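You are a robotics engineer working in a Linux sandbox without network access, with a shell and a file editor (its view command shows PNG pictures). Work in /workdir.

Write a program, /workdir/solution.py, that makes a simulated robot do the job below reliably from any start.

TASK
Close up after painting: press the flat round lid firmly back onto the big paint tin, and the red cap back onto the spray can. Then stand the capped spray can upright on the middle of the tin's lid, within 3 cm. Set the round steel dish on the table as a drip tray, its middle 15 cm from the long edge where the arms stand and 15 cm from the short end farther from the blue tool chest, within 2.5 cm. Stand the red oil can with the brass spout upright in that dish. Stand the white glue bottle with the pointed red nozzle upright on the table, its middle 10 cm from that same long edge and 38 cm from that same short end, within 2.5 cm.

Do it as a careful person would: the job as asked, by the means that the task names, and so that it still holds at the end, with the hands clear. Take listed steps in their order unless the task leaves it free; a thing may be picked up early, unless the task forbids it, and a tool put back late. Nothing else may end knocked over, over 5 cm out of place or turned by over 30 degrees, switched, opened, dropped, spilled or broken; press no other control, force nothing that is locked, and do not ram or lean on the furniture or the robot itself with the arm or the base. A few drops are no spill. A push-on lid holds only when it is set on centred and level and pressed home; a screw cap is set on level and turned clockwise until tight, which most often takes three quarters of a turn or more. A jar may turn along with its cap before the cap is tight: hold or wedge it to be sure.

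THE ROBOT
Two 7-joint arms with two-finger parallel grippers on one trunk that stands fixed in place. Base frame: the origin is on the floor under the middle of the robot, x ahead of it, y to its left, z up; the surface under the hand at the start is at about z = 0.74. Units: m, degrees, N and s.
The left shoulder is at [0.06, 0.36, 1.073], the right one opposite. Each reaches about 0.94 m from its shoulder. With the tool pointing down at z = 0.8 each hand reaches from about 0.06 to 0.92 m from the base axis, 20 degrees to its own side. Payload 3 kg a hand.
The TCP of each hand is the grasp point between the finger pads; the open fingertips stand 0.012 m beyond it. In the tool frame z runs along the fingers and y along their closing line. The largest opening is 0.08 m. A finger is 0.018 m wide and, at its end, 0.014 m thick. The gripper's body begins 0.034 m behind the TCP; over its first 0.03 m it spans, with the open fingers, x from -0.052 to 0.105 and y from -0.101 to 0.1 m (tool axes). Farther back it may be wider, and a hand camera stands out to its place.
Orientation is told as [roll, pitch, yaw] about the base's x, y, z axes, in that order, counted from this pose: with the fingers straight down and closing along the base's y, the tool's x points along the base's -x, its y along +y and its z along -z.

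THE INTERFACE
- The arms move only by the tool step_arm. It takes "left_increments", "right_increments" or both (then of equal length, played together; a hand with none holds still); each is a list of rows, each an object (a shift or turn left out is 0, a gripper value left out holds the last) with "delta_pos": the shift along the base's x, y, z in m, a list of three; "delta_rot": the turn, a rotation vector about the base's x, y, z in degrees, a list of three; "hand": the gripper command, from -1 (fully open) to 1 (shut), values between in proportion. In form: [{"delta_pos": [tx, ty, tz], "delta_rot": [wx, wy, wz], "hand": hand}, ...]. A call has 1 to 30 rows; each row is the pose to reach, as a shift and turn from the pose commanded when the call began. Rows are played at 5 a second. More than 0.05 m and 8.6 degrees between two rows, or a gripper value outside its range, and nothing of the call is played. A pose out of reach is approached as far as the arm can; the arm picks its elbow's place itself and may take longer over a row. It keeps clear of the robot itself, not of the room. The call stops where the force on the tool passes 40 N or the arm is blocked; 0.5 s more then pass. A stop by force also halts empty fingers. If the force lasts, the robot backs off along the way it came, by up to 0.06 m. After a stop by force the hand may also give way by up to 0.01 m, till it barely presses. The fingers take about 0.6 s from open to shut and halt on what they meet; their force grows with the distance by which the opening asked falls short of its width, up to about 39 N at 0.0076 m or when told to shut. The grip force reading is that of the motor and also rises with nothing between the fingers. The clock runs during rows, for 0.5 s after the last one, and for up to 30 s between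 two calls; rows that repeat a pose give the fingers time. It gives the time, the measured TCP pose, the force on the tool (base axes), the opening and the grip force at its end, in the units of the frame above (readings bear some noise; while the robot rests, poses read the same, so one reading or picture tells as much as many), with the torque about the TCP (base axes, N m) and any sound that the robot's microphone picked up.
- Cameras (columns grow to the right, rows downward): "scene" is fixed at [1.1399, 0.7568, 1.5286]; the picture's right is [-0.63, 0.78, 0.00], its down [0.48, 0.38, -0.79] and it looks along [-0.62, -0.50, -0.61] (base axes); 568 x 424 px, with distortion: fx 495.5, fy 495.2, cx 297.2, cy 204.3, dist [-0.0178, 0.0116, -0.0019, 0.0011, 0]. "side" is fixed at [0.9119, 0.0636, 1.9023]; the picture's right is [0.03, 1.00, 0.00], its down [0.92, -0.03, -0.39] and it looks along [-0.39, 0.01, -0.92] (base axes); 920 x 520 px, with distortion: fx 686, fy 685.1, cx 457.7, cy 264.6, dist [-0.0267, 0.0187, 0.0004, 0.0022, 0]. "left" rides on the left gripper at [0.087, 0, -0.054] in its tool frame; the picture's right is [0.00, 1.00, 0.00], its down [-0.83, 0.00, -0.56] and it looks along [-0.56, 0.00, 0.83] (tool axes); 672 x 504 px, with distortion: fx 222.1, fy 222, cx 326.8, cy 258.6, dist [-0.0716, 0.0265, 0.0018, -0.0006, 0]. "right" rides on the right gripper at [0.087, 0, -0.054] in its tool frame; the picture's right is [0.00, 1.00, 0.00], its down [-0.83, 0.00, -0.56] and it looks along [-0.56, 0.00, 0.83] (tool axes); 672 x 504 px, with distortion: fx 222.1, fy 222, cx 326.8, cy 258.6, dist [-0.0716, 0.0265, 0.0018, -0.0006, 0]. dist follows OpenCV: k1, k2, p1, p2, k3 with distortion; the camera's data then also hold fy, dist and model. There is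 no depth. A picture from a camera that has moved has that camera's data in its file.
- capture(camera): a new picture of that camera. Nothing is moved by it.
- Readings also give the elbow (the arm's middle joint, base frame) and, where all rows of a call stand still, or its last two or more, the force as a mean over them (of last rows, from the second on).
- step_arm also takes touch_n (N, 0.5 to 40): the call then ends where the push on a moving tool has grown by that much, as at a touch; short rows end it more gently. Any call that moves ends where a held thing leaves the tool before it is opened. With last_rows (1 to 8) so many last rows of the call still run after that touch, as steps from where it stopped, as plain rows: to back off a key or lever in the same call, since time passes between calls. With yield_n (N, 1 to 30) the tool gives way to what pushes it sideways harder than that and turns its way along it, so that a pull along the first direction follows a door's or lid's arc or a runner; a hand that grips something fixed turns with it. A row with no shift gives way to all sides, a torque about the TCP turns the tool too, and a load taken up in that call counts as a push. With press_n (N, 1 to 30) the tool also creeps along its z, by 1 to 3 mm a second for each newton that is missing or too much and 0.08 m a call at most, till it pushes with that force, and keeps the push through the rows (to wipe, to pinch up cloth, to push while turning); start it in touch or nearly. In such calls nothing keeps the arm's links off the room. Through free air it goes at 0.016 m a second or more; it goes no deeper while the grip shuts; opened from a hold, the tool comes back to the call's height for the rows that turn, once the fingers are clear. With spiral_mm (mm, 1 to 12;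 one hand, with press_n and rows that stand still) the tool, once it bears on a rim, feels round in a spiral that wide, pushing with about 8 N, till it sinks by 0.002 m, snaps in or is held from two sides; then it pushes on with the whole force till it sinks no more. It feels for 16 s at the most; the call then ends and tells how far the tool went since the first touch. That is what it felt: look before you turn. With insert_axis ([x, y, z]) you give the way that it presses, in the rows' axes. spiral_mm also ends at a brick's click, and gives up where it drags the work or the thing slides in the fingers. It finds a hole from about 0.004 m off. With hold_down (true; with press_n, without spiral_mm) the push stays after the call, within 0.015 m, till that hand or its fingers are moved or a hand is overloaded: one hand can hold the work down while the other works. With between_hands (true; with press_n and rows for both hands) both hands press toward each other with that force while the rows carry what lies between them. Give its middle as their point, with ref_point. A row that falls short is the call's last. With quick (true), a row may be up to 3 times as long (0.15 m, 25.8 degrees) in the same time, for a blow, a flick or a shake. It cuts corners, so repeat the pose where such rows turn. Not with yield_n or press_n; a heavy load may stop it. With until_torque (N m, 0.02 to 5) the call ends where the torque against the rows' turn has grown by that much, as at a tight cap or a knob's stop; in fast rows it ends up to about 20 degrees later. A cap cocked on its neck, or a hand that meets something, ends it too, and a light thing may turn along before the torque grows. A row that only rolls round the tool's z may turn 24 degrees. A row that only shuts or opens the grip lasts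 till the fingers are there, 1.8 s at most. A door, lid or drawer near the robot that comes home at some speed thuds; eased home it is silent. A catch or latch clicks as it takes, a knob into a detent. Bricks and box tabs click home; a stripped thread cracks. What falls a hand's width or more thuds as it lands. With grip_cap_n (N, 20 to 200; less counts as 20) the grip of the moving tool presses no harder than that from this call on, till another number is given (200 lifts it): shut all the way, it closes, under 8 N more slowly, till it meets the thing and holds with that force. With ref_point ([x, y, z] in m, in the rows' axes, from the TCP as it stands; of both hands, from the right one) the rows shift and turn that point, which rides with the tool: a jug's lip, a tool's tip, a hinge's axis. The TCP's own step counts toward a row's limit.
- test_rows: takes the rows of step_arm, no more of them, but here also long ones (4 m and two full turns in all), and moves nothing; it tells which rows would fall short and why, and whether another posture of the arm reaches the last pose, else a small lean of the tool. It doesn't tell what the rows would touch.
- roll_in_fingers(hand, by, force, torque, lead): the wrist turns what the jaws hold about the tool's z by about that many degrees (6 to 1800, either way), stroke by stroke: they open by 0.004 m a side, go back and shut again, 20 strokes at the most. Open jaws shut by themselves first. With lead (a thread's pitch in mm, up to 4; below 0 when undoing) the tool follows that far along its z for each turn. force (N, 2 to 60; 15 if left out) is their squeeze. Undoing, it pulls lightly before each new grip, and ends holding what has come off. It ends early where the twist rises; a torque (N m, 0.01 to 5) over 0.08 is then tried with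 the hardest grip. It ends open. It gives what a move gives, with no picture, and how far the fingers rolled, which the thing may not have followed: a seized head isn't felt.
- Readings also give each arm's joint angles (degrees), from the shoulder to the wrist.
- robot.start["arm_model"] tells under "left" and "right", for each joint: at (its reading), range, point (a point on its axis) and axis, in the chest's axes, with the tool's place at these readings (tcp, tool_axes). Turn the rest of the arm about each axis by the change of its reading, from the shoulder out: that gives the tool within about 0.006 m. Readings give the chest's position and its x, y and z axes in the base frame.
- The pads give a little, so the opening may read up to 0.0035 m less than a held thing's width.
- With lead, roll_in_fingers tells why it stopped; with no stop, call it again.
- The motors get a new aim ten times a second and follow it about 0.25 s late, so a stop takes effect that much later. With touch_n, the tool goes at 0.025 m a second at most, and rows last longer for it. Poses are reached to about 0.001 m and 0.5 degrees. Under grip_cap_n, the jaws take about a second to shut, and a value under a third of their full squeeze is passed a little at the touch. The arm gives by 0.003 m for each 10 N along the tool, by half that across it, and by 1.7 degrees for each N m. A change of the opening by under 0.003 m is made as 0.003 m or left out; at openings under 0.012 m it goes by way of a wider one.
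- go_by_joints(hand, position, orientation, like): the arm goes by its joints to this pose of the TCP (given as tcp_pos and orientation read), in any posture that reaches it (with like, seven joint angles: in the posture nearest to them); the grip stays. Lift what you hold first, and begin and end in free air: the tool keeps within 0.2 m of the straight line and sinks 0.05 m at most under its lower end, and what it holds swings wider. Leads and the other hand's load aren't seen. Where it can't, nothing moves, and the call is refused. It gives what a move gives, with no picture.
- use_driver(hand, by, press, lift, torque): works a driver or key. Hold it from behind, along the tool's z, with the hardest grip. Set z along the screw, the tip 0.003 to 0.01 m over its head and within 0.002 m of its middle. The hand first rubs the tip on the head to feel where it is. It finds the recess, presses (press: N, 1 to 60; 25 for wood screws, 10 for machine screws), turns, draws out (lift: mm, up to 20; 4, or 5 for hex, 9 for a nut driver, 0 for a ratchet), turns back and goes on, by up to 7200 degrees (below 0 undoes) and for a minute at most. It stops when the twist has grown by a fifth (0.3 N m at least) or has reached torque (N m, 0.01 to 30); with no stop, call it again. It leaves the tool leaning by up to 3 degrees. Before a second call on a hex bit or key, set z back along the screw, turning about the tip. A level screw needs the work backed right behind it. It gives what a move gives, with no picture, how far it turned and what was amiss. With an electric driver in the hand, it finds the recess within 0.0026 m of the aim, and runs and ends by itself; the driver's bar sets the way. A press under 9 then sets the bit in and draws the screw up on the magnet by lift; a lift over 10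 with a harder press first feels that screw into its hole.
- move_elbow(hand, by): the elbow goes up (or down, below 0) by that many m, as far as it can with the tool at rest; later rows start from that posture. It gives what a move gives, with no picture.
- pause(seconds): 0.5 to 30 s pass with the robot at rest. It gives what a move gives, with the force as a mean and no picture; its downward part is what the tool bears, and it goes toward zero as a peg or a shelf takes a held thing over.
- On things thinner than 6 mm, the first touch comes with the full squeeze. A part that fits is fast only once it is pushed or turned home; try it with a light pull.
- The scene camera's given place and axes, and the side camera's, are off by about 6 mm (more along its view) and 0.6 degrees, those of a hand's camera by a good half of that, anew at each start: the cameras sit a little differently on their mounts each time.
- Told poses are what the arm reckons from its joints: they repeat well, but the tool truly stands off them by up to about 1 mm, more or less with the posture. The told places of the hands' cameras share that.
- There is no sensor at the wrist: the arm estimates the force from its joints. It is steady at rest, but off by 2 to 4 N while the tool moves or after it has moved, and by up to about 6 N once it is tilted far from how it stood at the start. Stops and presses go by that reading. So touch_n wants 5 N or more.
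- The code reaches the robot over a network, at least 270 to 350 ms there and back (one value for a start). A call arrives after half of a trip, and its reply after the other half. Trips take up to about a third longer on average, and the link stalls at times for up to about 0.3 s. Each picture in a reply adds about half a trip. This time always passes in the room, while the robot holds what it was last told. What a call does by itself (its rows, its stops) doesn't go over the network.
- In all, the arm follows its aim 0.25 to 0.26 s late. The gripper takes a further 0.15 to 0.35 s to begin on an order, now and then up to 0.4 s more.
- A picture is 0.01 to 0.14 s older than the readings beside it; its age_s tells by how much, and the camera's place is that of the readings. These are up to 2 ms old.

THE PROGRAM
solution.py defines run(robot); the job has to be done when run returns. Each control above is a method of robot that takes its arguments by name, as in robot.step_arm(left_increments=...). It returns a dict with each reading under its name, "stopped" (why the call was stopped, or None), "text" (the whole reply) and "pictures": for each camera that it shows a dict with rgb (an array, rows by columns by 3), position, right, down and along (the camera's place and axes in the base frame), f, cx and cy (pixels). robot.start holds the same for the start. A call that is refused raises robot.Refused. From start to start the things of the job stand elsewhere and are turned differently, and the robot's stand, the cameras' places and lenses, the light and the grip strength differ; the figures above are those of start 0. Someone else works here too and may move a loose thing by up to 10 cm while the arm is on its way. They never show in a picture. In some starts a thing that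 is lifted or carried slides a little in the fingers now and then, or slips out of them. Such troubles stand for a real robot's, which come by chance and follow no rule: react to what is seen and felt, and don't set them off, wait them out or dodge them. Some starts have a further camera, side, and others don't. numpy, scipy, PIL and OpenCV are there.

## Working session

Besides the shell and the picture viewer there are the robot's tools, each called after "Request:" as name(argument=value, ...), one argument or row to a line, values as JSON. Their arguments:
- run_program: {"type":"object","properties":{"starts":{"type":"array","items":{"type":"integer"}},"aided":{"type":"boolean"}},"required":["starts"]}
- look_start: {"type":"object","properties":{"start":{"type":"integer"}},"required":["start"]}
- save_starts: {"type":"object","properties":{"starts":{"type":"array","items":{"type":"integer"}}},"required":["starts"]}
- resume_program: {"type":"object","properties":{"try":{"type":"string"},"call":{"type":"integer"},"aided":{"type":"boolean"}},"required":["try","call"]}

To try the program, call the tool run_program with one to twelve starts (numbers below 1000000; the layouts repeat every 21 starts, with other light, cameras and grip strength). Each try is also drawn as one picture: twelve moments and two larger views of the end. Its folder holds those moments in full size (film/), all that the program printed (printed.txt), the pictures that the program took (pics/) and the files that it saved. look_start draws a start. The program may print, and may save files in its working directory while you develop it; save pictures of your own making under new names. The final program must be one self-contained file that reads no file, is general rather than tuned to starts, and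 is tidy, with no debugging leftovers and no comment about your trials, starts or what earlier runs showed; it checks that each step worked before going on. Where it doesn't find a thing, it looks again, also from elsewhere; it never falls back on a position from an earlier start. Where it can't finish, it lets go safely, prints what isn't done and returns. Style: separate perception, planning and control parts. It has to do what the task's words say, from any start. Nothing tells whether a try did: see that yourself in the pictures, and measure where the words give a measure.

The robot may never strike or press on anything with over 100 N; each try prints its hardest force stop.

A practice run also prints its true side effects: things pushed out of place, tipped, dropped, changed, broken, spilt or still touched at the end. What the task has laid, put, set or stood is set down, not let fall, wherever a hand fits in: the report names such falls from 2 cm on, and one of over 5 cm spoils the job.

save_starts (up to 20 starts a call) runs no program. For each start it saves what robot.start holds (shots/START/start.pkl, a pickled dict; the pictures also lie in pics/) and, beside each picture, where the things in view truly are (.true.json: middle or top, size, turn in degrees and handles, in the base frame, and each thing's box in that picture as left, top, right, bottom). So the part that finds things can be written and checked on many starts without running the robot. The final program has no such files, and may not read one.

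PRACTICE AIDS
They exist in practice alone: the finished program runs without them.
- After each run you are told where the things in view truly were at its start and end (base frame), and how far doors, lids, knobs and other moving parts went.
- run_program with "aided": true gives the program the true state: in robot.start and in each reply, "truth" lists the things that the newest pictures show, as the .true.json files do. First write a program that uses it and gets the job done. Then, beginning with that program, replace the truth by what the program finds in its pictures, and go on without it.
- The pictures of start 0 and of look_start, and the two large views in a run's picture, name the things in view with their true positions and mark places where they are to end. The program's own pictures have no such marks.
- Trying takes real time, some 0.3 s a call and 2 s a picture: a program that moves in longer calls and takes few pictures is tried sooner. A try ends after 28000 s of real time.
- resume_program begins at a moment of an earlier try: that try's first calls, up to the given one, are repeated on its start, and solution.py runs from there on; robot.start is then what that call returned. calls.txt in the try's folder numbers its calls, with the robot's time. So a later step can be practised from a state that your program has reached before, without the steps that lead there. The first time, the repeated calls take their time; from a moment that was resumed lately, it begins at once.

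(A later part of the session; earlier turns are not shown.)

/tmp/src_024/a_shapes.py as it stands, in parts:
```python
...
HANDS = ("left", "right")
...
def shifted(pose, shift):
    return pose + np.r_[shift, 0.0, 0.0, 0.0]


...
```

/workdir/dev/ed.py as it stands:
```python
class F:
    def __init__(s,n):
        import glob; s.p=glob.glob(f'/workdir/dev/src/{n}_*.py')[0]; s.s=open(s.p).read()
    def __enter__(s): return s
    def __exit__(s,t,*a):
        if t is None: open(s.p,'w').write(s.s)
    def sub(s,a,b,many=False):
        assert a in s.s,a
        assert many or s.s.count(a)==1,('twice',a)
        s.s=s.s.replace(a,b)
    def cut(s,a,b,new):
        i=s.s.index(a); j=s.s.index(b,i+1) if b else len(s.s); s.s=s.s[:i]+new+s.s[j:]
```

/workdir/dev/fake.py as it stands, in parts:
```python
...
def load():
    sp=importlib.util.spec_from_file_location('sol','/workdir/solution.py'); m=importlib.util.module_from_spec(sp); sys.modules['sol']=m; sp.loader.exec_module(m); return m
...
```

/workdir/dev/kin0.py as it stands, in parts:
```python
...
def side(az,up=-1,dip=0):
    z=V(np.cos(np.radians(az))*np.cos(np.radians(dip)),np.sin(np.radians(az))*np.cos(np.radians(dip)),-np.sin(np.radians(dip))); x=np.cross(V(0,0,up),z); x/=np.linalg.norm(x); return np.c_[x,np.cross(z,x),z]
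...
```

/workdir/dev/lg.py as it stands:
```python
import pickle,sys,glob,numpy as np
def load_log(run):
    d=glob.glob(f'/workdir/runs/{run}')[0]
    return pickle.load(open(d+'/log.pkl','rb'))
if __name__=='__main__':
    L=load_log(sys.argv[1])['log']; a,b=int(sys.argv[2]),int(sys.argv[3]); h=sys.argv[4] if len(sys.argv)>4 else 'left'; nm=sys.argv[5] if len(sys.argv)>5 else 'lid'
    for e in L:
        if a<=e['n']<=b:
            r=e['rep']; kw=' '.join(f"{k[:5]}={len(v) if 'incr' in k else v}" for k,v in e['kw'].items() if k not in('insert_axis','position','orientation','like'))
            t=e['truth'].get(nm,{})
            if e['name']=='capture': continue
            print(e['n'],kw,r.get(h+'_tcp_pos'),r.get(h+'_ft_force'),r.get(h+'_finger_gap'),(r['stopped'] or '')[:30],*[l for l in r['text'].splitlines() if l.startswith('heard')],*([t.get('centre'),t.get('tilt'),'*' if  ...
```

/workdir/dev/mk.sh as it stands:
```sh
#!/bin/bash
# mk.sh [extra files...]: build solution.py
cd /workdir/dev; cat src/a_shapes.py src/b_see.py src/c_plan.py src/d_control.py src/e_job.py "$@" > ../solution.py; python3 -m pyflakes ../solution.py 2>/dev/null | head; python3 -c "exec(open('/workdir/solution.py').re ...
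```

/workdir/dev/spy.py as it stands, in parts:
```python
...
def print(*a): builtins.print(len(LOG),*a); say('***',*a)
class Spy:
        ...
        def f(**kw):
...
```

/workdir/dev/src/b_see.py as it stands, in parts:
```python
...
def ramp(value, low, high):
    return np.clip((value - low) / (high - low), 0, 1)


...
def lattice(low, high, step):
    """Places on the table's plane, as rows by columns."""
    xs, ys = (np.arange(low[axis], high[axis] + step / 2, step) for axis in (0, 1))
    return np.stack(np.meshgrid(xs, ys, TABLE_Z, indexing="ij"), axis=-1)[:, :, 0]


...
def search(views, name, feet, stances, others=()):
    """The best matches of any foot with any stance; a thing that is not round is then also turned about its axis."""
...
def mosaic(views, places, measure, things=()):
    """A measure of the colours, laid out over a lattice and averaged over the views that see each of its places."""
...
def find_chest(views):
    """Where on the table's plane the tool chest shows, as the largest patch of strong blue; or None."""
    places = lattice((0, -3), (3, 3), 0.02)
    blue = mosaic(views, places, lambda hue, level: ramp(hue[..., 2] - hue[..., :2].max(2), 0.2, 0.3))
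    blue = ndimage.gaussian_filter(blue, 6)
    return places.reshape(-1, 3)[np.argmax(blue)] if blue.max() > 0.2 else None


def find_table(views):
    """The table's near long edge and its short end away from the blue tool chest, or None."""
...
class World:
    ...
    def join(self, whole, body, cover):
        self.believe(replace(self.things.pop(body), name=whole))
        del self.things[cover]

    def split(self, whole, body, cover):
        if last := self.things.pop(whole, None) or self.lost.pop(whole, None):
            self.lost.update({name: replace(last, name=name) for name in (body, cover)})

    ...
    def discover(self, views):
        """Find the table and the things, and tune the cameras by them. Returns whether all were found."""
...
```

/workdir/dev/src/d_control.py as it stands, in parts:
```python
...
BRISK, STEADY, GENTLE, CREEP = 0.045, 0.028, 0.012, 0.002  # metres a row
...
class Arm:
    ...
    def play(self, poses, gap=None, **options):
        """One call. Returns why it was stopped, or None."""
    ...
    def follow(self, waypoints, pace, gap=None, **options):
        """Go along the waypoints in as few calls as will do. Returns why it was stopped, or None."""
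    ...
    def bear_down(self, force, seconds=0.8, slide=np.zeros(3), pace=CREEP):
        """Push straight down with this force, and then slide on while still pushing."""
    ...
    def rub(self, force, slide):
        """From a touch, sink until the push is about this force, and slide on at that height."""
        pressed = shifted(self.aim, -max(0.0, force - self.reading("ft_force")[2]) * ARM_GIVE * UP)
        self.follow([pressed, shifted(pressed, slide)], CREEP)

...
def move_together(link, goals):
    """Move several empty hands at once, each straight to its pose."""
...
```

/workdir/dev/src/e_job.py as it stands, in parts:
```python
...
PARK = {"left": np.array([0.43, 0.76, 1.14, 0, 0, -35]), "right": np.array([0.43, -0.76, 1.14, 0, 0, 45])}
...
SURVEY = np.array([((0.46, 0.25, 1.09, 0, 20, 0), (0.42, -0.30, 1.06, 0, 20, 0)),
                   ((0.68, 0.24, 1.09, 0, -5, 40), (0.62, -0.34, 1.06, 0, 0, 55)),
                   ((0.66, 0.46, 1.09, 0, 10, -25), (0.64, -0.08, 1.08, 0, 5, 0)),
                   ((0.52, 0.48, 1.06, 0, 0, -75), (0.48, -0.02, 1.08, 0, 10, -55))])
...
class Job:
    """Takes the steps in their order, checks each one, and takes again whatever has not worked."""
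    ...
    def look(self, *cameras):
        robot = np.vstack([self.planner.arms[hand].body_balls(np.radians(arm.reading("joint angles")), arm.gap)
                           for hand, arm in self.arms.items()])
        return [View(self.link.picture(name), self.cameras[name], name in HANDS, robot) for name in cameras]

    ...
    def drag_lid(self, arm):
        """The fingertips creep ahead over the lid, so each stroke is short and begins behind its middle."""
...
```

View /workdir/dev/v/a.png

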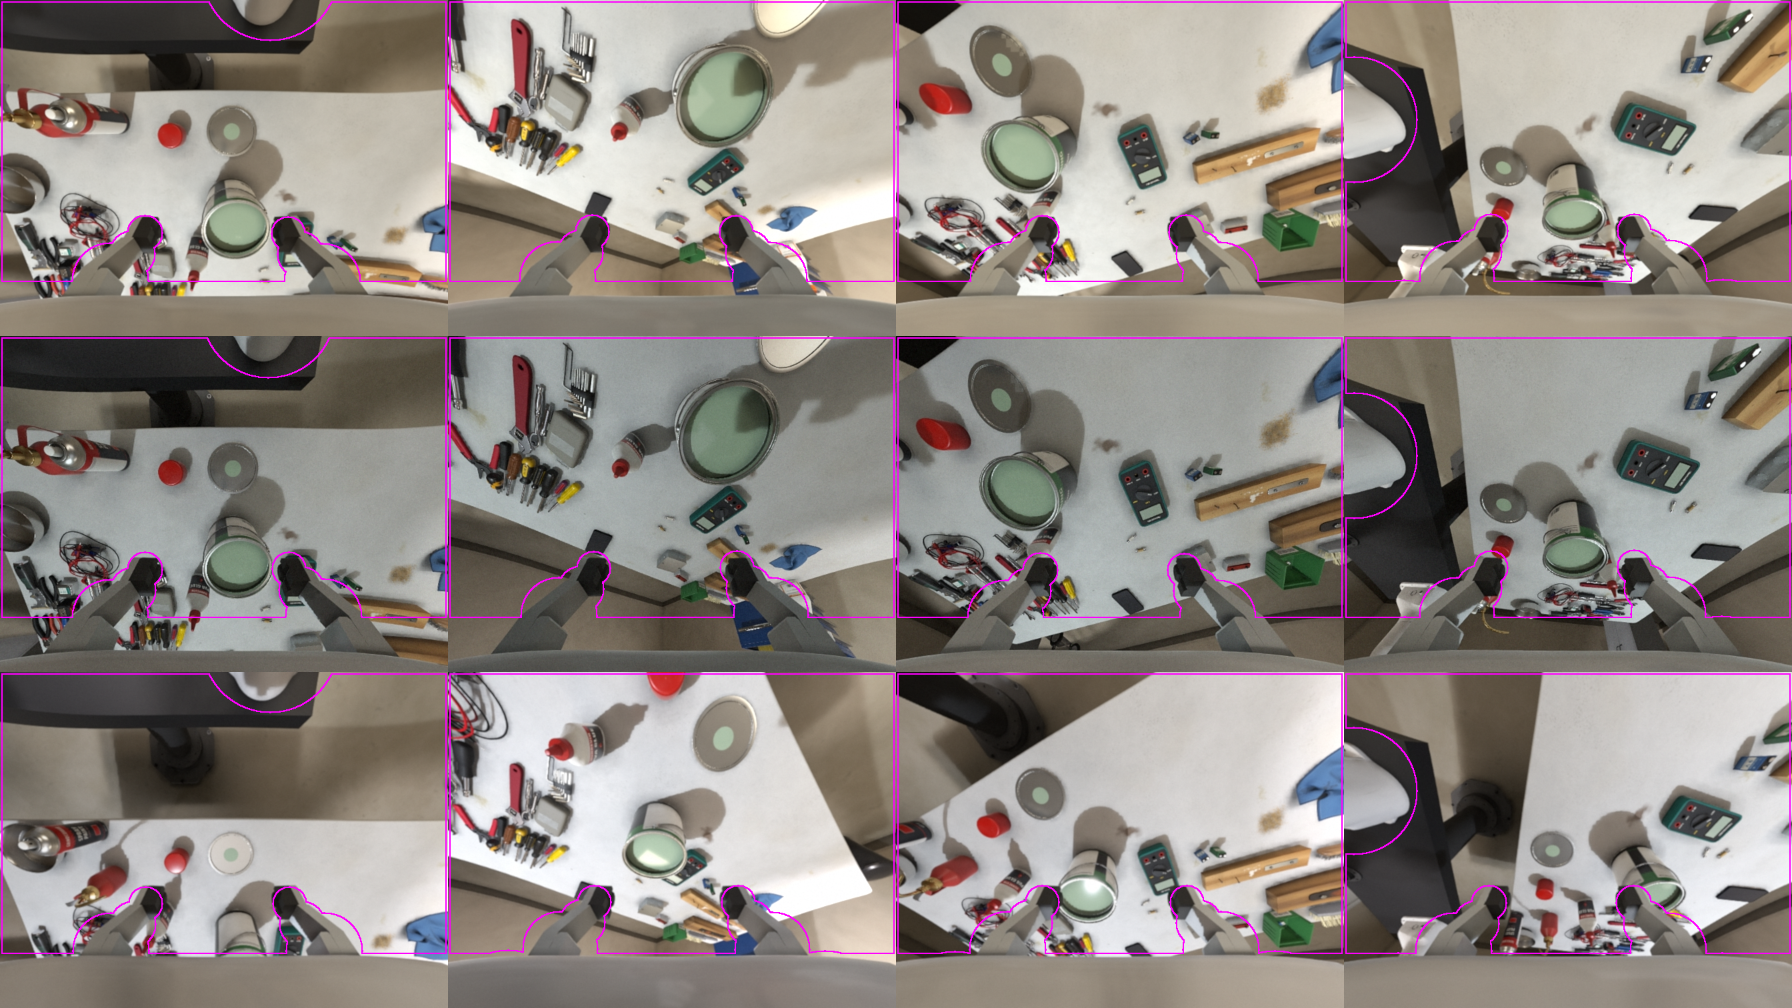

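```bash
cd /workdir/dev; cat lidonly.py dragstat.py; grep -n "bear_down\|\.rub(" src/*.py; cp -r src src_before_outlook; python3 - <<'E'
from ed import F
with F('b') as f:
    f.sub('''def find_table(views):
    """The table's near long edge and its short end away from the blue tool chest, or None."""
    chest = find_chest(views)
    if chest is None:
        return None
''','''def find_table(views, chest):
    """The table's near long edge and its short end farther from the chest, or None."""
''')
    f.sub('def discover(self, views):','def discover(self, views, chest):')
    f.sub('find_table(views)','find_table(views, chest)',many=True)
with F('e') as f:
    f.sub('''(0.48, -0.02, 1.08, 0, 10, -55))])
''','''(0.48, -0.02, 1.08, 0, 10, -55))])
# The pair from which they look far out along the table, each to its own side.
OUTLOOK = np.array([(0.52, 0.62, 1.14, 0, -25, 30), (0.52, -0.62, 1.14, 0, -25, -30)])
''')
    f.cut('    def survey(self):','        if self.world.table is None:','''    def look_from(self, poses, cameras=HANDS):
        move_together(self.link, dict(zip(self.arms.values(), poses)))
        return self.look(*cameras)

    def survey(self):
        """Look the table over, and again from other poses while something is missing."""
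        views, outlooks = [], []
        for rise, turn in ((0, 0), (0.06, 30), (0.06, -30)):
            change = [0, 0, rise, 0, 0, turn]
            for poses in SURVEY + change:
                views += self.look_from(poses)
            outlooks += self.look_from(OUTLOOK + change)
            views += self.look_from(PARK.values(), self.fixed_cameras)
            chest = find_chest(outlooks)
            if chest is not None and self.world.discover(views, chest):
                break
''')
    f.sub("arm.bear_down(10, 0.6, slide + 0.15 * (slide @ table.along) * table.along, GENTLE)","arm.rub(12, slide + 0.15 * (slide @ table.along) * table.along, GENTLE)")
with F('d') as f:
    f.sub('''    def rub(self, force, slide):''','''    def rub(self, force, slide, pace=CREEP):''')
    f.sub('''        self.follow([pressed, shifted(pressed, slide)], CREEP)
''','''        if not self.follow(pressed, CREEP):
            self.follow(shifted(pressed, slide), pace)
''')
E
grep -n "^HANDS" src/*.py; grep -n -A8 "^def spread(\|^def path_length" src/*.py; ./mk.sh spy.py lidonly.py
```

```text
STEPS={'lid':STEPS['lid']}
_bd=Arm.bear_down
def bd(self,force,seconds=0.8,slide=np.zeros(3),pace=CREEP):
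    if force!=8: return _bd(self,force,seconds,slide,pace)
    down=-max(0,8-self.reading('ft_force')[2])*ARM_GIVE*UP
    say('touch',self.reading('ft_force'),down)
    self.follow([shifted(self.aim,down),shifted(self.aim,down+slide)],CREEP)
    say('slid',self.reading('ft_force'))
Arm.bear_down=bd
Job.inspect=lambda self:None
Job.give_up=lambda self:None
import pickle, numpy as np, glob, sys
for run in sys.argv[1:]:
  for d in sorted(glob.glob(f'../runs/{run}/log.pkl')):
    L=pickle.load(open(d,'rb'))['log']; out=[]; i=0
    if not L[20]['truth']: continue
    while i<len(L):
        e=L[i]
        if e['tag'].endswith('drag_lid') and 'press_n' in e['kw']:
            j=i
            while 'press_n' in L[j+1]['kw']: j+=1
            f0,f1=(np.array(L[k]['rep']['left_tcp_pos']) for k in (i-1,j)); l0,l1=(np.array(L[k]['truth']['lid']['centre']) for k in (i-1,j+1))
            u=(f1-f0)[:2]; n=np.linalg.norm(u); u/=n
            out.append(f"{1000*n:.0f}:{(l1-l0)[:2]@u/n:.2f}[{1000*(f0-l0)[:2]@u:.0f}>{1000*(f1-l1)[:2]@u:.0f}]{'STOP' if L[j]['rep']['stopped'] else ''}"); i=j
        i+=1
    print(d.split('/')[-2],*out)
src/d_control.py:153:    def bear_down(self, force, seconds=0.8, slide=np.zeros(3), pace=CREEP):
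src/e_job.py:377:            arm.bear_down(force, 1.6)
src/e_job.py:420:            arm.bear_down(10, 0.6, slide + 0.15 * (slide @ table.along) * table.along, GENTLE)
src/e_job.py:476:            arm.rub(8, slide + min(0.002, 0.3 * np.linalg.norm(slide)) * unit(slide))
src/a_shapes.py:28:HANDS = ("left", "right")
src/c_plan.py:464:def path_length(path):
src/c_plan.py-465-    """The running length of a path of poses; a turn counts as the sweep of a point far out on the hand."""
src/c_plan.py-466-    steps = np.diff(path, axis=0)
src/c_plan.py-467-    sizes = np.maximum(np.linalg.norm(steps[:, :3], axis=1), np.linalg.norm(steps[:, 3:], axis=1) * SWEEP)
src/c_plan.py-468-    return np.r_[0, np.cumsum(sizes + 1e-9)]
src/c_plan.py-469-
src/c_plan.py-470-
src/c_plan.py-471-def pose_distance(a, b):
src/c_plan.py-472-    return path_length(np.array([a, b]))[-1]
--
src/c_plan.py:475:def spread(path, shares):
src/c_plan.py-476-    """The poses at these shares of a path's length."""
src/c_plan.py-477-    lengths = path_length(path)
src/c_plan.py-478-    return np.stack([np.interp(shares * lengths[-1], lengths, column) for column in np.transpose(path)], axis=1)
src/c_plan.py-479-
src/c_plan.py-480-
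src/c_plan.py-481-def filled_in(path):
src/c_plan.py-482-    """The path's waypoints, and poses close together all along it."""
src/c_plan.py-483-    return np.vstack([path, spread(path, np.linspace(0, 1, 2 + int(path_length(path)[-1] / 0.012)))])
2072 ../solution.py
```

```bash
cd /workdir/dev; python3 - <<'E'
from ed import F
with F('e') as f:
    f.sub("* table.along, GENTLE)","* table.along, CREEP if near else GENTLE)")
with F('d') as f:
    f.sub('''        if not self.follow(pressed, CREEP):
            self.follow(shifted(pressed, slide), pace)
''','''        self.follow([pressed, shifted(pressed, slide)], pace)
''')
E
cat > dragonly.py <<'E'

STEPS={'lid':STEPS['lid']}
class Done(Exception): pass
def _stop(self,arm): raise SystemExit
Job.give_up=lambda self:None
_fc=find_chest
def find_chest(views):
    places=lattice((0,-3),(3,3),0.02)
    b=ndimage.gaussian_filter(mosaic(views,places,lambda hue, level: ramp(hue[..., 2] - hue[..., :2].max(2), 0.2, 0.3)),6)
    print('chest',*np.round([b[places[...,1]>1.3].max(),b[(places[...,1]>0.5)&(places[...,1]<1.2)].max(),b[places[...,1]<0.5].max()],2),_fc(views))
    return _fc(views)
def do(self):
    self.survey(); self.drag_lid(self.arms['left'])
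Job.do=do
Job.undone=lambda self:[]
E
./mk.sh spy.py dragonly.py
```

```text
2074 ../solution.py
```

Request:
run_program(
  starts=[112,114,107,16,79,117,99,46],
  aided=true,
)

```text
start 112: the program ran to its end; ended at 118 s after 53 calls; force stops 0; side effects: none; picture: runs/040_start112/film.png
truly, at the start (base frame, m): paint tin middle [0.898, 0.3, 0.818], turned 152.0 degrees; spray can middle [0.63, -0.138, 0.829], turned -55.0 degrees; lid middle [0.59, 0.34, 0.742], turned -90.0 degrees; steel parts dish middle [0.572, -0.331, 0.761], turned 12.0 degrees; table front strip top [0.61, 0.17, 0.74], turned -90.0 degrees; oil can middle [0.71, 0.02, 0.833], turned 0.0 degrees; parts dish top [0.572, -0.331, 0.754], turned 12.0 degrees; glue bottle middle [0.772, 0.15, 0.827], turned -8.0 degrees; lid middle [0.6, 0.18, 0.766], turned -90.0 degrees
truly, at the end (base frame, m): paint tin middle [0.898, 0.3, 0.818], turned 152.0 degrees; spray can middle [0.63, -0.138, 0.829], turned -55.0 degrees; lid middle [0.507, 0.698, 0.742], turned -89.0 degrees; steel parts dish middle [0.572, -0.331, 0.761], turned 12.0 degrees; table front strip top [0.61, 0.17, 0.74], turned -90.0 degrees; oil can middle [0.71, 0.02, 0.833], turned 0.0 degrees; parts dish top [0.572, -0.331, 0.754], turned 12.0 degrees; glue bottle middle [0.772, 0.15, 0.827], turned -8.0 degrees; nine-volt battery middle [0.95, 0.7, 0.764], turned -76.0 degrees; multimeter dial middle [0.936, 0.56, 0.779], turned to -60.0 degrees (shut -60.0, open 60.0)
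truly, parts that move: wall switch toggle turns from -26 (shut) to 26 (open) degrees: -26 at the start, -26 to -26 on the way, -26 at the end; multimeter dial turns from -60 (shut) to 60 (open) degrees: -60 at the start, -60 to -60 on the way, -60 at the end
18 chest 0.88 0.13 0.05 [2.28 2.42 0.74]

start 114: the program ran to its end; ended at 111 s after 46 calls; force stops 0; side effects: none; picture: runs/040_start114/film.png
truly, at the start (base frame, m): paint tin middle [0.871, 0.317, 0.818], turned -130.0 degrees; spray can middle [0.464, -0.045, 0.829], turned 106.0 degrees; lid middle [0.54, 0.34, 0.742], turned -90.0 degrees; steel parts dish middle [0.638, -0.332, 0.761], turned -53.0 degrees; table front strip top [0.56, 0.17, 0.74], turned -90.0 degrees; oil can middle [0.574, 0.08, 0.833], turned 8.0 degrees; parts dish top [0.638, -0.332, 0.754], turned -53.0 degrees; glue bottle middle [0.757, 0.143, 0.827], turned -145.0 degrees; red test probe middle [0.791, -0.137, 0.773], turned 155.0 degrees; wall switch middle [0.787, -0.121, 0.756], turned -98.0 degrees; red test lead middle [0.82, -0.136, 0.765]; red lead plug middle [0.806, -0.172, 0.744], turned 146.0 degrees; black test lead middle [0.814, -0.133, 0.747]; spare lead with a bare end middle [0.856, -0.119, 0.767]; black lead plug middle [0.87, -0.111, 0.744], turned 80.0 degrees; black test probe middle [0.896, -0.102, 0.747], turned 71.0 degrees
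truly, at the end (base frame, m): paint tin middle [0.871, 0.317, 0.818], turned -130.0 degrees; spray can middle [0.464, -0.045, 0.829], turned 106.0 degrees; lid middle [0.46, 0.672, 0.742], turned -90.0 degrees; steel parts dish middle [0.638, -0.332, 0.761], turned -53.0 degrees; table front strip top [0.56, 0.17, 0.74], turned -90.0 degrees; oil can middle [0.574, 0.08, 0.833], turned 8.0 degrees; parts dish top [0.638, -0.332, 0.754], turned -53.0 degrees; glue bottle middle [0.757, 0.143, 0.827], turned -145.0 degrees; multimeter dial middle [0.886, 0.56, 0.779], turned to -60.0 degrees (shut -60.0, open 60.0); nine-volt battery middle [0.9, 0.7, 0.764], turned -76.0 degrees
truly, parts that move: wall switch toggle turns from -26 (shut) to 26 (open) degrees: -26 at the start, -26 to -26 on the way, -26 at the end; multimeter dial turns from -60 (shut) to 60 (open) degrees: -60 at the start, -60 to -60 on the way, -60 at the end
18 chest 0.84 0.09 0.05 [2.14 2.34 0.74]

start 107: the program ran to its end; ended at 110 s after 50 calls; force stops 1, the hardest at 40 N; side effects: none; picture: runs/040_start107/film.png
truly, at the start (base frame, m): paint tin middle [0.775, 0.408, 0.818], turned 99.0 degrees; spray can middle [0.591, 0.098, 0.829], turned -162.0 degrees; lid middle [0.54, 0.39, 0.742], turned -90.0 degrees; steel parts dish middle [0.61, -0.262, 0.761], turned 86.0 degrees; table front strip top [0.56, 0.22, 0.74], turned -90.0 degrees; oil can middle [0.513, -0.005, 0.833], turned -176.0 degrees; parts dish top [0.61, -0.262, 0.754], turned 86.0 degrees; glue bottle middle [0.788, 0.267, 0.827], turned 94.0 degrees; lid middle [0.55, 0.23, 0.766], turned -90.0 degrees
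truly, at the end (base frame, m): paint tin middle [0.775, 0.408, 0.818], turned 99.0 degrees; spray can middle [0.591, 0.098, 0.829], turned -162.0 degrees; lid middle [0.46, 0.663, 0.742], turned -92.0 degrees; steel parts dish middle [0.61, -0.262, 0.761], turned 86.0 degrees; table front strip top [0.56, 0.22, 0.74], turned -90.0 degrees; oil can middle [0.513, -0.005, 0.833], turned -176.0 degrees; parts dish top [0.61, -0.262, 0.754], turned 86.0 degrees; glue bottle middle [0.788, 0.267, 0.827], turned 94.0 degrees; multimeter dial middle [0.886, 0.61, 0.779], turned to -60.0 degrees (shut -60.0, open 60.0); multimeter middle [0.9, 0.61, 0.757], turned -90.0 degrees; nine-volt battery middle [0.9, 0.75, 0.764], turned -76.0 degrees; lid middle [0.55, 0.23, 0.766], turned -90.0 degrees
truly, parts that move: wall switch toggle turns from -26 (shut) to 26 (open) degrees: -26 at the start, -26 to -26 on the way, -26 at the end; multimeter dial turns from -60 (shut) to 60 (open) degrees: -60 at the start, -60 to -60 on the way, -60 at the end
18 chest 0.76 0.09 0.03 [2.4  2.64 0.74]

start 16: the program ran to its end; ended at 117 s after 48 calls; force stops 0; side effects: none; picture: runs/040_start16/film.png
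truly, at the start (base frame, m): paint tin middle [0.6, 0.291, 0.818], turned 119.0 degrees; spray can middle [0.36, -0.028, 0.829], turned -118.0 degrees; lid middle [0.39, 0.29, 0.742], turned -90.0 degrees; steel parts dish middle [0.55, -0.36, 0.761], turned -90.0 degrees; table front strip top [0.41, 0.12, 0.74], turned -90.0 degrees; oil can middle [0.389, -0.161, 0.833], turned 173.0 degrees; parts dish top [0.55, -0.36, 0.754], turned -90.0 degrees; glue bottle middle [0.749, 0.189, 0.827], turned -106.0 degrees; red test probe middle [0.641, -0.188, 0.773], turned 155.0 degrees; wall switch toggle middle [0.623, -0.164, 0.756], turned to -26.0 degrees (shut -26.0, open 26.0); wall switch middle [0.637, -0.171, 0.756], turned -98.0 degrees; red test lead middle [0.67, -0.187, 0.765]; multimeter dial middle [0.736, 0.51, 0.779], turned to -60.0 degrees (shut -60.0, open 60.0); black test lead middle [0.664, -0.183, 0.747]; red lead plug middle [0.656, -0.222, 0.744], turned 146.0 degrees; spare lead with a bare end middle [0.706, -0.169, 0.767]
truly, at the end (base frame, m): paint tin middle [0.6, 0.291, 0.818], turned 119.0 degrees; spray can middle [0.36, -0.028, 0.829], turned -118.0 degrees; lid middle [0.31, 0.66, 0.742], turned -91.0 degrees; steel parts dish middle [0.55, -0.36, 0.761], turned -90.0 degrees; table front strip top [0.41, 0.12, 0.74], turned -90.0 degrees; oil can middle [0.389, -0.161, 0.833], turned 173.0 degrees; parts dish top [0.55, -0.36, 0.754], turned -90.0 degrees; glue bottle middle [0.749, 0.189, 0.827], turned -106.0 degrees; nine-volt battery middle [0.75, 0.65, 0.764], turned -76.0 degrees; multimeter dial middle [0.736, 0.51, 0.779], turned to -60.0 degrees (shut -60.0, open 60.0); nine-volt battery middle [0.76, 0.7, 0.764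], turned -111.0 degrees
truly, parts that move: wall switch toggle turns from -26 (shut) to 26 (open) degrees: -26 at the start, -26 to -26 on the way, -26 at the end; multimeter dial turns from -60 (shut) to 60 (open) degrees: -60 at the start, -60 to -60 on the way, -60 at the end
18 chest 0.72 0.08 0.05 [1.22 1.58 0.74]

start 79: the program ran to its end; ended at 118 s after 48 calls; force stops 0; side effects: none; picture: runs/040_start79/film.png
truly, at the start (base frame, m): paint tin middle [0.6, 0.291, 0.818], turned 119.0 degrees; spray can middle [0.36, -0.028, 0.829], turned -118.0 degrees; lid middle [0.39, 0.29, 0.742], turned -90.0 degrees; steel parts dish middle [0.55, -0.36, 0.761], turned -90.0 degrees; table front strip top [0.41, 0.12, 0.74], turned -90.0 degrees; oil can middle [0.389, -0.161, 0.833], turned 173.0 degrees; parts dish top [0.55, -0.36, 0.754], turned -90.0 degrees; glue bottle middle [0.749, 0.189, 0.827], turned -106.0 degrees; red test probe middle [0.641, -0.188, 0.773], turned 155.0 degrees; wall switch toggle middle [0.623, -0.164, 0.756], turned to -26.0 degrees (shut -26.0, open 26.0); wall switch middle [0.637, -0.171, 0.756], turned -98.0 degrees; red test lead middle [0.67, -0.187, 0.765]; lid middle [0.4, 0.13, 0.766], turned -90.0 degrees; red lead plug middle [0.656, -0.222, 0.744], turned 146.0 degrees; black test lead middle [0.664, -0.183, 0.747]; spare lead with a bare end middle [0.706, -0.169, 0.767]
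truly, at the end (base frame, m): paint tin middle [0.6, 0.291, 0.818], turned 119.0 degrees; spray can middle [0.36, -0.028, 0.829], turned -118.0 degrees; lid middle [0.311, 0.636, 0.742], turned -92.0 degrees; steel parts dish middle [0.55, -0.36, 0.761], turned -90.0 degrees; table front strip top [0.41, 0.12, 0.74], turned -90.0 degrees; oil can middle [0.389, -0.161, 0.833], turned 173.0 degrees; parts dish top [0.55, -0.36, 0.754], turned -90.0 degrees; glue bottle middle [0.749, 0.189, 0.827], turned -106.0 degrees; nine-volt battery middle [0.75, 0.65, 0.764], turned -76.0 degrees; multimeter dial middle [0.736, 0.51, 0.779], turned to -60.0 degrees (shut -60.0, open 60.0); nine-volt battery middle [0.76, 0.7, 0.764], turned -111.0 degrees
truly, parts that move: wall switch toggle turns from -26 (shut) to 26 (open) degrees: -26 at the start, -26 to -26 on the way, -26 at the end; multimeter dial turns from -60 (shut) to 60 (open) degrees: -60 at the start, -60 to -60 on the way, -60 at the end
18 chest 0.78 0.12 0.05 [1.26 1.64 0.74]

start 117: the program ran to its end; ended at 120 s after 54 calls; force stops 0; side effects: none; picture: runs/040_start117/film.png
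truly, at the start (base frame, m): paint tin middle [0.811, 0.315, 0.818], turned 37.0 degrees; spray can middle [0.464, -0.115, 0.829], turned -162.0 degrees; lid middle [0.54, 0.29, 0.742], turned -90.0 degrees; steel parts dish middle [0.51, -0.292, 0.761], turned 131.0 degrees; table front strip top [0.56, 0.12, 0.74], turned -90.0 degrees; oil can middle [0.604, -0.061, 0.833], turned -67.0 degrees; parts dish top [0.51, -0.292, 0.754], turned 131.0 degrees; glue bottle middle [0.73, 0.073, 0.827], turned -152.0 degrees; lid middle [0.55, 0.13, 0.766], turned -90.0 degrees; red test probe middle [0.791, -0.188, 0.773], turned 155.0 degrees; wall switch middle [0.787, -0.171, 0.756], turned -98.0 degrees; red test lead middle [0.82, -0.187, 0.765]; black test lead middle [0.814, -0.183, 0.747]; red lead plug middle [0.806, -0.222, 0.744], turned 146.0 degrees; spare lead with a bare end middle [0.856, -0.169, 0.767]
truly, at the end (base frame, m): paint tin middle [0.811, 0.315, 0.818], turned 37.0 degrees; spray can middle [0.464, -0.115, 0.829], turned -162.0 degrees; lid middle [0.46, 0.654, 0.742], turned -89.0 degrees; steel parts dish middle [0.51, -0.292, 0.761], turned 131.0 degrees; table front strip top [0.56, 0.12, 0.74], turned -90.0 degrees; oil can middle [0.604, -0.061, 0.833], turned -67.0 degrees; parts dish top [0.51, -0.292, 0.754], turned 131.0 degrees; glue bottle middle [0.73, 0.073, 0.827], turned -152.0 degrees; nine-volt battery middle [0.9, 0.65, 0.764], turned -76.0 degrees; multimeter dial middle [0.886, 0.51, 0.779], turned to -60.0 degrees (shut -60.0, open 60.0)
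truly, parts that move: multimeter dial turns from -60 (shut) to 60 (open) degrees: -60 at the start, -60 to -60 on the way, -60 at the end
18 chest 0.84 0.11 0.04 [2.16 2.28 0.74]

start 99: the program ran to its end; ended at 122 s after 46 calls; force stops 0; side effects: none; picture: runs/040_start99/film.png
truly, at the start (base frame, m): paint tin middle [0.721, 0.314, 0.818], turned -20.0 degrees; spray can middle [0.368, -0.151, 0.829], turned -84.0 degrees; lid middle [0.39, 0.29, 0.742], turned -90.0 degrees; steel parts dish middle [0.527, -0.392, 0.761], turned -176.0 degrees; table front strip top [0.41, 0.12, 0.74], turned -90.0 degrees; oil can middle [0.498, -0.086, 0.833], turned 74.0 degrees; parts dish top [0.527, -0.392, 0.754], turned -176.0 degrees; glue bottle middle [0.619, 0.138, 0.827], turned 115.0 degrees; red test probe middle [0.641, -0.188, 0.773], turned 155.0 degrees; red test lead middle [0.67, -0.187, 0.765]; wall switch toggle middle [0.623, -0.164, 0.756], turned to -26.0 degrees (shut -26.0, open 26.0); wall switch middle [0.637, -0.171, 0.756], turned -98.0 degrees; lid middle [0.4, 0.13, 0.766], turned -90.0 degrees; red lead plug middle [0.656, -0.222, 0.744], turned 146.0 degrees; spare lead with a bare end middle [0.706, -0.169, 0.767]; black test lead middle [0.664, -0.183, 0.747]
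truly, at the end (base frame, m): paint tin middle [0.721, 0.314, 0.818], turned -20.0 degrees; spray can middle [0.368, -0.151, 0.829], turned -84.0 degrees; lid middle [0.31, 0.663, 0.742], turned -91.0 degrees; steel parts dish middle [0.527, -0.392, 0.761], turned -176.0 degrees; table front strip top [0.41, 0.12, 0.74], turned -90.0 degrees; oil can middle [0.498, -0.086, 0.833], turned 74.0 degrees; parts dish top [0.527, -0.392, 0.754], turned -176.0 degrees; glue bottle middle [0.619, 0.138, 0.827], turned 115.0 degrees; nine-volt battery middle [0.75, 0.65, 0.764], turned -76.0 degrees; multimeter dial middle [0.736, 0.51, 0.779], turned to -60.0 degrees (shut -60.0, open 60.0); nine-volt battery middle [0.76, 0.7, 0.764], turned -111.0 degrees
truly, parts that move: wall switch toggle turns from -26 (shut) to 26 (open) degrees: -26 at the start, -26 to -26 on the way, -26 at the end; multimeter dial turns from -60 (shut) to 60 (open) degrees: -60 at the start, -60 to -60 on the way, -60 at the end
18 chest 0.76 0.1 0.05 [1.26 1.62 0.74]

start 46: the program ran to its end; ended at 103 s after 45 calls; force stops 0; side effects: none; picture: runs/040_start46/film.png
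truly, at the start (base frame, m): paint tin middle [0.801, 0.343, 0.818], turned -16.0 degrees; spray can middle [0.489, 0.106, 0.829], turned -125.0 degrees; lid middle [0.54, 0.39, 0.742], turned -90.0 degrees; steel parts dish middle [0.516, -0.108, 0.761], turned 22.0 degrees; table front strip top [0.56, 0.22, 0.74], turned -90.0 degrees; oil can middle [0.66, 0.07, 0.833], turned 0.0 degrees; parts dish top [0.516, -0.108, 0.754], turned 22.0 degrees; glue bottle middle [0.769, 0.167, 0.827], turned -134.0 degrees; lid middle [0.55, 0.23, 0.766], turned -90.0 degrees; red test probe middle [0.791, -0.088, 0.773], turned 155.0 degrees; wall switch middle [0.787, -0.071, 0.756], turned -98.0 degrees
truly, at the end (base frame, m): paint tin middle [0.801, 0.343, 0.818], turned -16.0 degrees; spray can middle [0.489, 0.106, 0.829], turned -125.0 degrees; lid middle [0.458, 0.66, 0.742], turned -92.0 degrees; steel parts dish middle [0.516, -0.108, 0.761], turned 22.0 degrees; table front strip top [0.56, 0.22, 0.74], turned -90.0 degrees; oil can middle [0.66, 0.07, 0.833], turned 0.0 degrees; parts dish top [0.516, -0.108, 0.754], turned 22.0 degrees; glue bottle middle [0.769, 0.167, 0.827], turned -134.0 degrees; multimeter dial middle [0.886, 0.61, 0.779], turned to -60.0 degrees (shut -60.0, open 60.0); lid middle [0.55, 0.23, 0.766], turned -90.0 degrees; multimeter middle [0.9, 0.61, 0.757], turned -90.0 degrees; nine-volt battery middle [0.9, 0.75, 0.764], turned -76.0 degrees
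truly, parts that move: wall switch toggle turns from -26 (shut) to 26 (open) degrees: -26 at the start, -26 to -26 on the way, -26 at the end; multimeter dial turns from -60 (shut) to 60 (open) degrees: -60 at the start, -60 to -60 on the way, -60 at the end
18 chest 0.71 0.08 0.05 [1.42 1.74 0.74]
```

```bash
cd /workdir/dev; sed -i 's/if blue.max() > 0.2 else None/if blue.max() > 0.3 else None/' src/b_see.py; python3 lg.py 040_start107 20 56; cat > dragstat2.py <<'E'
import pickle, numpy as np, glob, sys
for run in sys.argv[1:]:
  for d in sorted(glob.glob(f'../runs/{run}/log.pkl')):
    L=pickle.load(open(d,'rb'))['log']; out=[]
    for i,e in enumerate(L):
        if e['tag'].endswith('drag_lid') and 'touch_n' in L[i-1]['kw'] and e['truth']:
            f0,f1=(np.array(L[k]['rep']['left_tcp_pos']) for k in (i-1,i)); l0,l1=(np.array(L[k]['truth']['lid']['centre']) for k in (i-1,i+1))
            u=(f1-f0)[:2]; n=np.linalg.norm(u); u/=n
            out.append(f"{1000*n:.0f}:{(l1-l0)[:2]@u/n:.2f}[{1000*(f0-l0)[:2]@u:.0f}>{1000*(f1-l1)[:2]@u:.0f}]F{np.round(e['rep']['left_ft_force']).astype(int)}{'STOP' if e['rep']['stopped'] else ''}")
    print(d.split('/')[-2],*out)
E
python3 dragstat2.py '040*'; python3 - <<'E'
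import pickle,glob,numpy as np
for d in sorted(glob.glob('../runs/0[1-9]*/log.pkl')):
    D=pickle.load(open(d,'rb'));L=D['log']
    for e in L:
        s=e['rep'].get('stopped')
        if s and 'passed' in s and 'drag' in e['tag']:
            t=e['truth']; print(d.split('/')[-2],e['n'],e['rep']['left_tcp_pos'],e['rep']['left_orientation'],t.get('lid',{}).get('centre'),np.round(D['table'][0],2),e['rep']['left_joint angles'])
E
```

```text
23 left_=6 [0.5568, 0.3682, 0.7646] [-0.5, -0.7, 1.5] 0.0399  [0.54, 0.39, 0.742] 0 *
24 left_=6 touch=6.0 [0.5569, 0.3684, 0.7556] [0.9, -0.6, 4.7] 0.0399 stopped in row 6 (left hand):  [0.54, 0.39, 0.742] 0 *
25 left_=19 [0.5069, 0.5665, 0.7556] [-0.3, -5.0, 10.1] 0.0402  [0.513, 0.544, 0.742] 0 *
26 left_=6 [0.5061, 0.5669, 0.8425] [-0.6, -1.1, 0.3] 0.0399  [0.513, 0.544, 0.742] 0 *
30 left_=8 [0.5291, 0.5275, 0.7632] [-0.9, -1.0, 1.6] 0.0399  [0.513, 0.544, 0.742] 0 *
31 left_=6 touch=6.0 [0.5289, 0.5276, 0.7559] [-0.5, -1.7, 3.2] 0.0399 stopped in row 5 (left hand):  [0.513, 0.544, 0.742] 0 *
32 left_=15 [0.5039, 0.5985, 0.7555] [-1.3, -2.1, 1.6] 0.0402 stopped in row 9 (left hand):  [0.498, 0.592, 0.742] 0 *
33 left_=6 [0.5041, 0.5981, 0.8451] [-1.6, -0.4, 1.2] 0.0399  [0.498, 0.592, 0.742] 0 *
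37 left_=6 [0.514, 0.584, 0.7643] [-0.7, 0.2, 2.9] 0.0399  [0.498, 0.592, 0.742] 0 *
38 left_=6 touch=6.0 [0.514, 0.5839, 0.7557] [0.2, -1.9, 2.2] 0.0399 stopped in row 6 (left hand):  [0.498, 0.592, 0.742] 0 *
39 left_=9 [0.4758, 0.6641, 0.7556] [2.5, -3.4, 11.3] 0.0399  [0.472, 0.654, 0.742] 0 *
40 left_=6 [0.475, 0.6643, 0.8412] [0.5, -2.4, 1.9] 0.0399  [0.471, 0.654, 0.742] 0 *
44 left_=5 [0.4822, 0.6531, 0.7639] [0.4, -2.3, 3.0] 0.0399  [0.471, 0.654, 0.742] 0 *
45 left_=6 touch=6.0 [0.4821, 0.6534, 0.7559] [-1.0, 0.2, 1.3] 0.0399 stopped in row 5 (left hand):  [0.471, 0.654, 0.742] 0 *
46 left_=10 [0.4726, 0.6626, 0.7556] [2.3, -2.6, 10.4] 0.0399  [0.462, 0.663, 0.742] 0 *
47 left_=6 [0.47, 0.6628, 0.8415] [-1.2, 0.1, 0.6] 0.0399  [0.46, 0.663, 0.742] 0 *
040_start107 204:0.76[-25>23]F[ 0 -5 10] 75:0.67[-21>4]F[-1 -2  2]STOP 89:0.76[-14>7]F[ 2 -3 11] 13:1.07[-8>-9]F[ 2 -3 10]
040_start112 204:0.82[-24>12]F[-1 -4 11] 205:0.77[-26>22]F[ 1 -3 11] 49:0.69[-9>6]F[ 1 -4 11] 10:1.12[-6>-7]F[ 2 -3  9]
040_start114 204:0.87[-26>1]F[ 1 -5 11] 189:0.85[-25>3]F[ 2 -6 11] 7:1.18[-12>-13]F[ 4 -2  9]
040_start117 204:0.84[-26>5]F[ 2 -4 10] 205:0.76[-25>24]F[ 1 -5 12] 50:0.76[-11>1]F[ 3 -4 11] 7:1.29[-7>-9]F[ 5 -1 10]
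040_start16 203:0.89[-25>-3]F[ 1 -6 14] 205:0.89[-25>-3]F[ 2 -7 14] 16:1.06[-10>-11]F[ 4 -6 11]
040_start46 204:0.85[-25>6]F[-1 -5 12] 123:0.78[-17>10]F[ 1 -5 12] 16:1.00[-8>-8]F[ 2 -4  9]
040_start79 203:0.93[-24>-9]F[ 0 -8 17] 188:0.86[-22>4]F[ 2 -6 13] 7:1.27[-10>-12]F[ 6 -1 11]
040_start99 204:0.90[-25>-4]F[ 2 -4 14] 205:0.78[-24>20]F[ 2 -6 16] 38:1.04[-8>-9]F[ 4 -2 12]
012_start17 23 [0.5348, 0.6666, 0.7521] [0.0, 0.1, 0.0] [0.554, 0.542, 0.742] [ 0.48 -0.41  0.74] [-36.2, 36.0, 2.9, 121.1, -4.5, 23.1, -29.7]
016_start49 24 [0.5125, 0.7844, 0.7529] [0.1, 0.0, 0.3] None [ 0.48 -0.41  0.74] [-41.3, 41.7, -1.8, 108.9, 2.3, 29.3, -44.4]
023_start1 24 [0.4741, 0.6951, 0.7522] [-0.1, 0.4, -0.1] [0.496, 0.587, 0.742] [ 0.43 -0.41  0.74] [-41.1, 32.8, 1.7, 127.8, -3.3, 19.9, -36.7]
023_start6 24 [0.4087, 0.6933, 0.7552] [-0.4, 0.2, 0.1] [0.429, 0.594, 0.746] [ 0.38 -0.41  0.74] [-50.9, 28.0, 5.5, 137.6, -9.4, 15.2, -36.8]
024_start13 22 [0.4159, 0.6768, 0.7524] [0.0, -0.1, 0.1] [0.433, 0.563, 0.742] [ 0.38 -0.4   0.74] [-49.1, 28.0, 5.5, 138.8, -10.9, 13.5, -33.6]
025_start13 22 [0.4128, 0.6829, 0.7523] [0.0, 0.1, -0.3] [0.432, 0.577, 0.742] [ 0.38 -0.4   0.74] [-49.5, 28.1, 5.2, 138.4, -10.5, 13.9, -35.1]
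025_start17 24 [0.5278, 0.687, 0.7522] [0.0, 0.1, -0.2] [0.543, 0.572, 0.742] [ 0.49 -0.41  0.74] [-36.3, 36.5, 1.2, 120.0, -1.9, 23.6, -33.8]
026_start31 21 [0.4653, 0.719, 0.7527] [0.0, 0.0, -0.2] [0.487, 0.593, 0.742] [ 0.43 -0.36  0.74] [-51.9, 33.9, 8.8, 125.9, -13.7, 21.0, -32.0]
030_start78 25 [0.3348, 0.6271, 0.7521] [0.0, 0.2, -0.1] None [ 0.28 -0.46  0.74] [-55.6, 21.6, 5.4, 154.3, -26.7, 4.7, -24.1]
031_start7 24 [0.5267, 0.7014, 0.7523] [-0.1, 0.2, 0.2] [0.556, 0.566, 0.742] [ 0.48 -0.41  0.74] [-35.2, 37.2, -0.9, 118.3, 1.2, 24.7, -36.8]
031_start78 25 [0.338, 0.61, 0.7526] [0.0, 0.2, -0.1] [0.367, 0.486, 0.742] [ 0.28 -0.46  0.74] [-52.4, 21.0, 4.2, 155.9, -27.0, 3.7, -21.6]
032_start12 26 [0.481, 0.6407, 0.7524] [0.0, 0.1, 0.1] [0.507, 0.512, 0.742] [ 0.44 -0.45  0.74] [-36.4, 30.3, 2.1, 133.3, -4.1, 16.6, -30.6]
039_start107 23 [0.5238, 0.4957, 0.7556] [0.1, 0.1, 45.1] [0.524, 0.489, 0.742] [ 0.43 -0.36  0.74] [-21.3, 27.9, 3.8, 137.7, -7.2, 14.7, 34.1]
039_start114 33 [0.4922, 0.6014, 0.7557] [0.0, 0.2, 15.0] [0.486, 0.592, 0.742] [ 0.43 -0.41  0.74] [-49.5, 30.5, 16.2, 134.4, -27.0, 18.2, 5.4]
039_start114 40 [0.4788, 0.6499, 0.7557] [0.0, 0.0, 29.9] [0.475, 0.64, 0.742] [ 0.43 -0.41  0.74] [-52.4, 31.3, 14.3, 132.0, -23.4, 18.9, 12.0]
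040_start107 32 [0.5039, 0.5985, 0.7555] [0.0, 0.0, 15.2] [0.498, 0.592, 0.742] [ 0.43 -0.36  0.74] [-40.7, 30.2, 9.9, 133.4, -16.7, 17.5, -0.9]
```

```bash
cd /workdir/dev; python3 - <<'E'
import pickle,glob,re,collections
C=collections.defaultdict(list)
for d in sorted(glob.glob('../runs/0[2-9]*/log.pkl')):
    for e in pickle.load(open(d,'rb'))['log']:
        s=e['rep'].get('stopped')
        if s and 'passed' in s: C[e['tag']].append((d.split('/')[-2][:3],re.search(r'at (\d+) N',s).group(1)))
for k,v in C.items(): print(k,' '.join(f'{a}:{b}' for a,b in v))
E
python3 - <<'E'
from ed import F
with F('d') as f:
    f.cut('    def bear_down(','    def rub(','''    def bear_down(self, force, seconds):
        """From a touch, push straight down with this force."""
        self.play(np.tile(self.aim, (round(seconds * 5), 1)), press_n=force, insert_axis=[0, 0, -1])

''')
E
./mk.sh spy.py
```

```text
close_tin/drag_lid 023:40 023:40 024:40 025:40 025:40 026:40 030:40 031:40 031:40 032:40 039:40 039:40 039:40
find_lost_things/look_round/reach_for/travel/go 025:46 025:44 025:41
close_tin/press_lid/seat_lid 027:40
close_tin/press_lid 027:42 031:45
find_lost_things/empty_hands/set_aside/bring/travel/go 030:108 030:40 030:41 030:40
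recover/empty_hands/set_aside/bring/travel/go 030:40 030:40 030:40 030:42
give_up/empty_hands/set_aside/bring/travel/go 030:40
drag_lid 040:40
2052 ../solution.py
```

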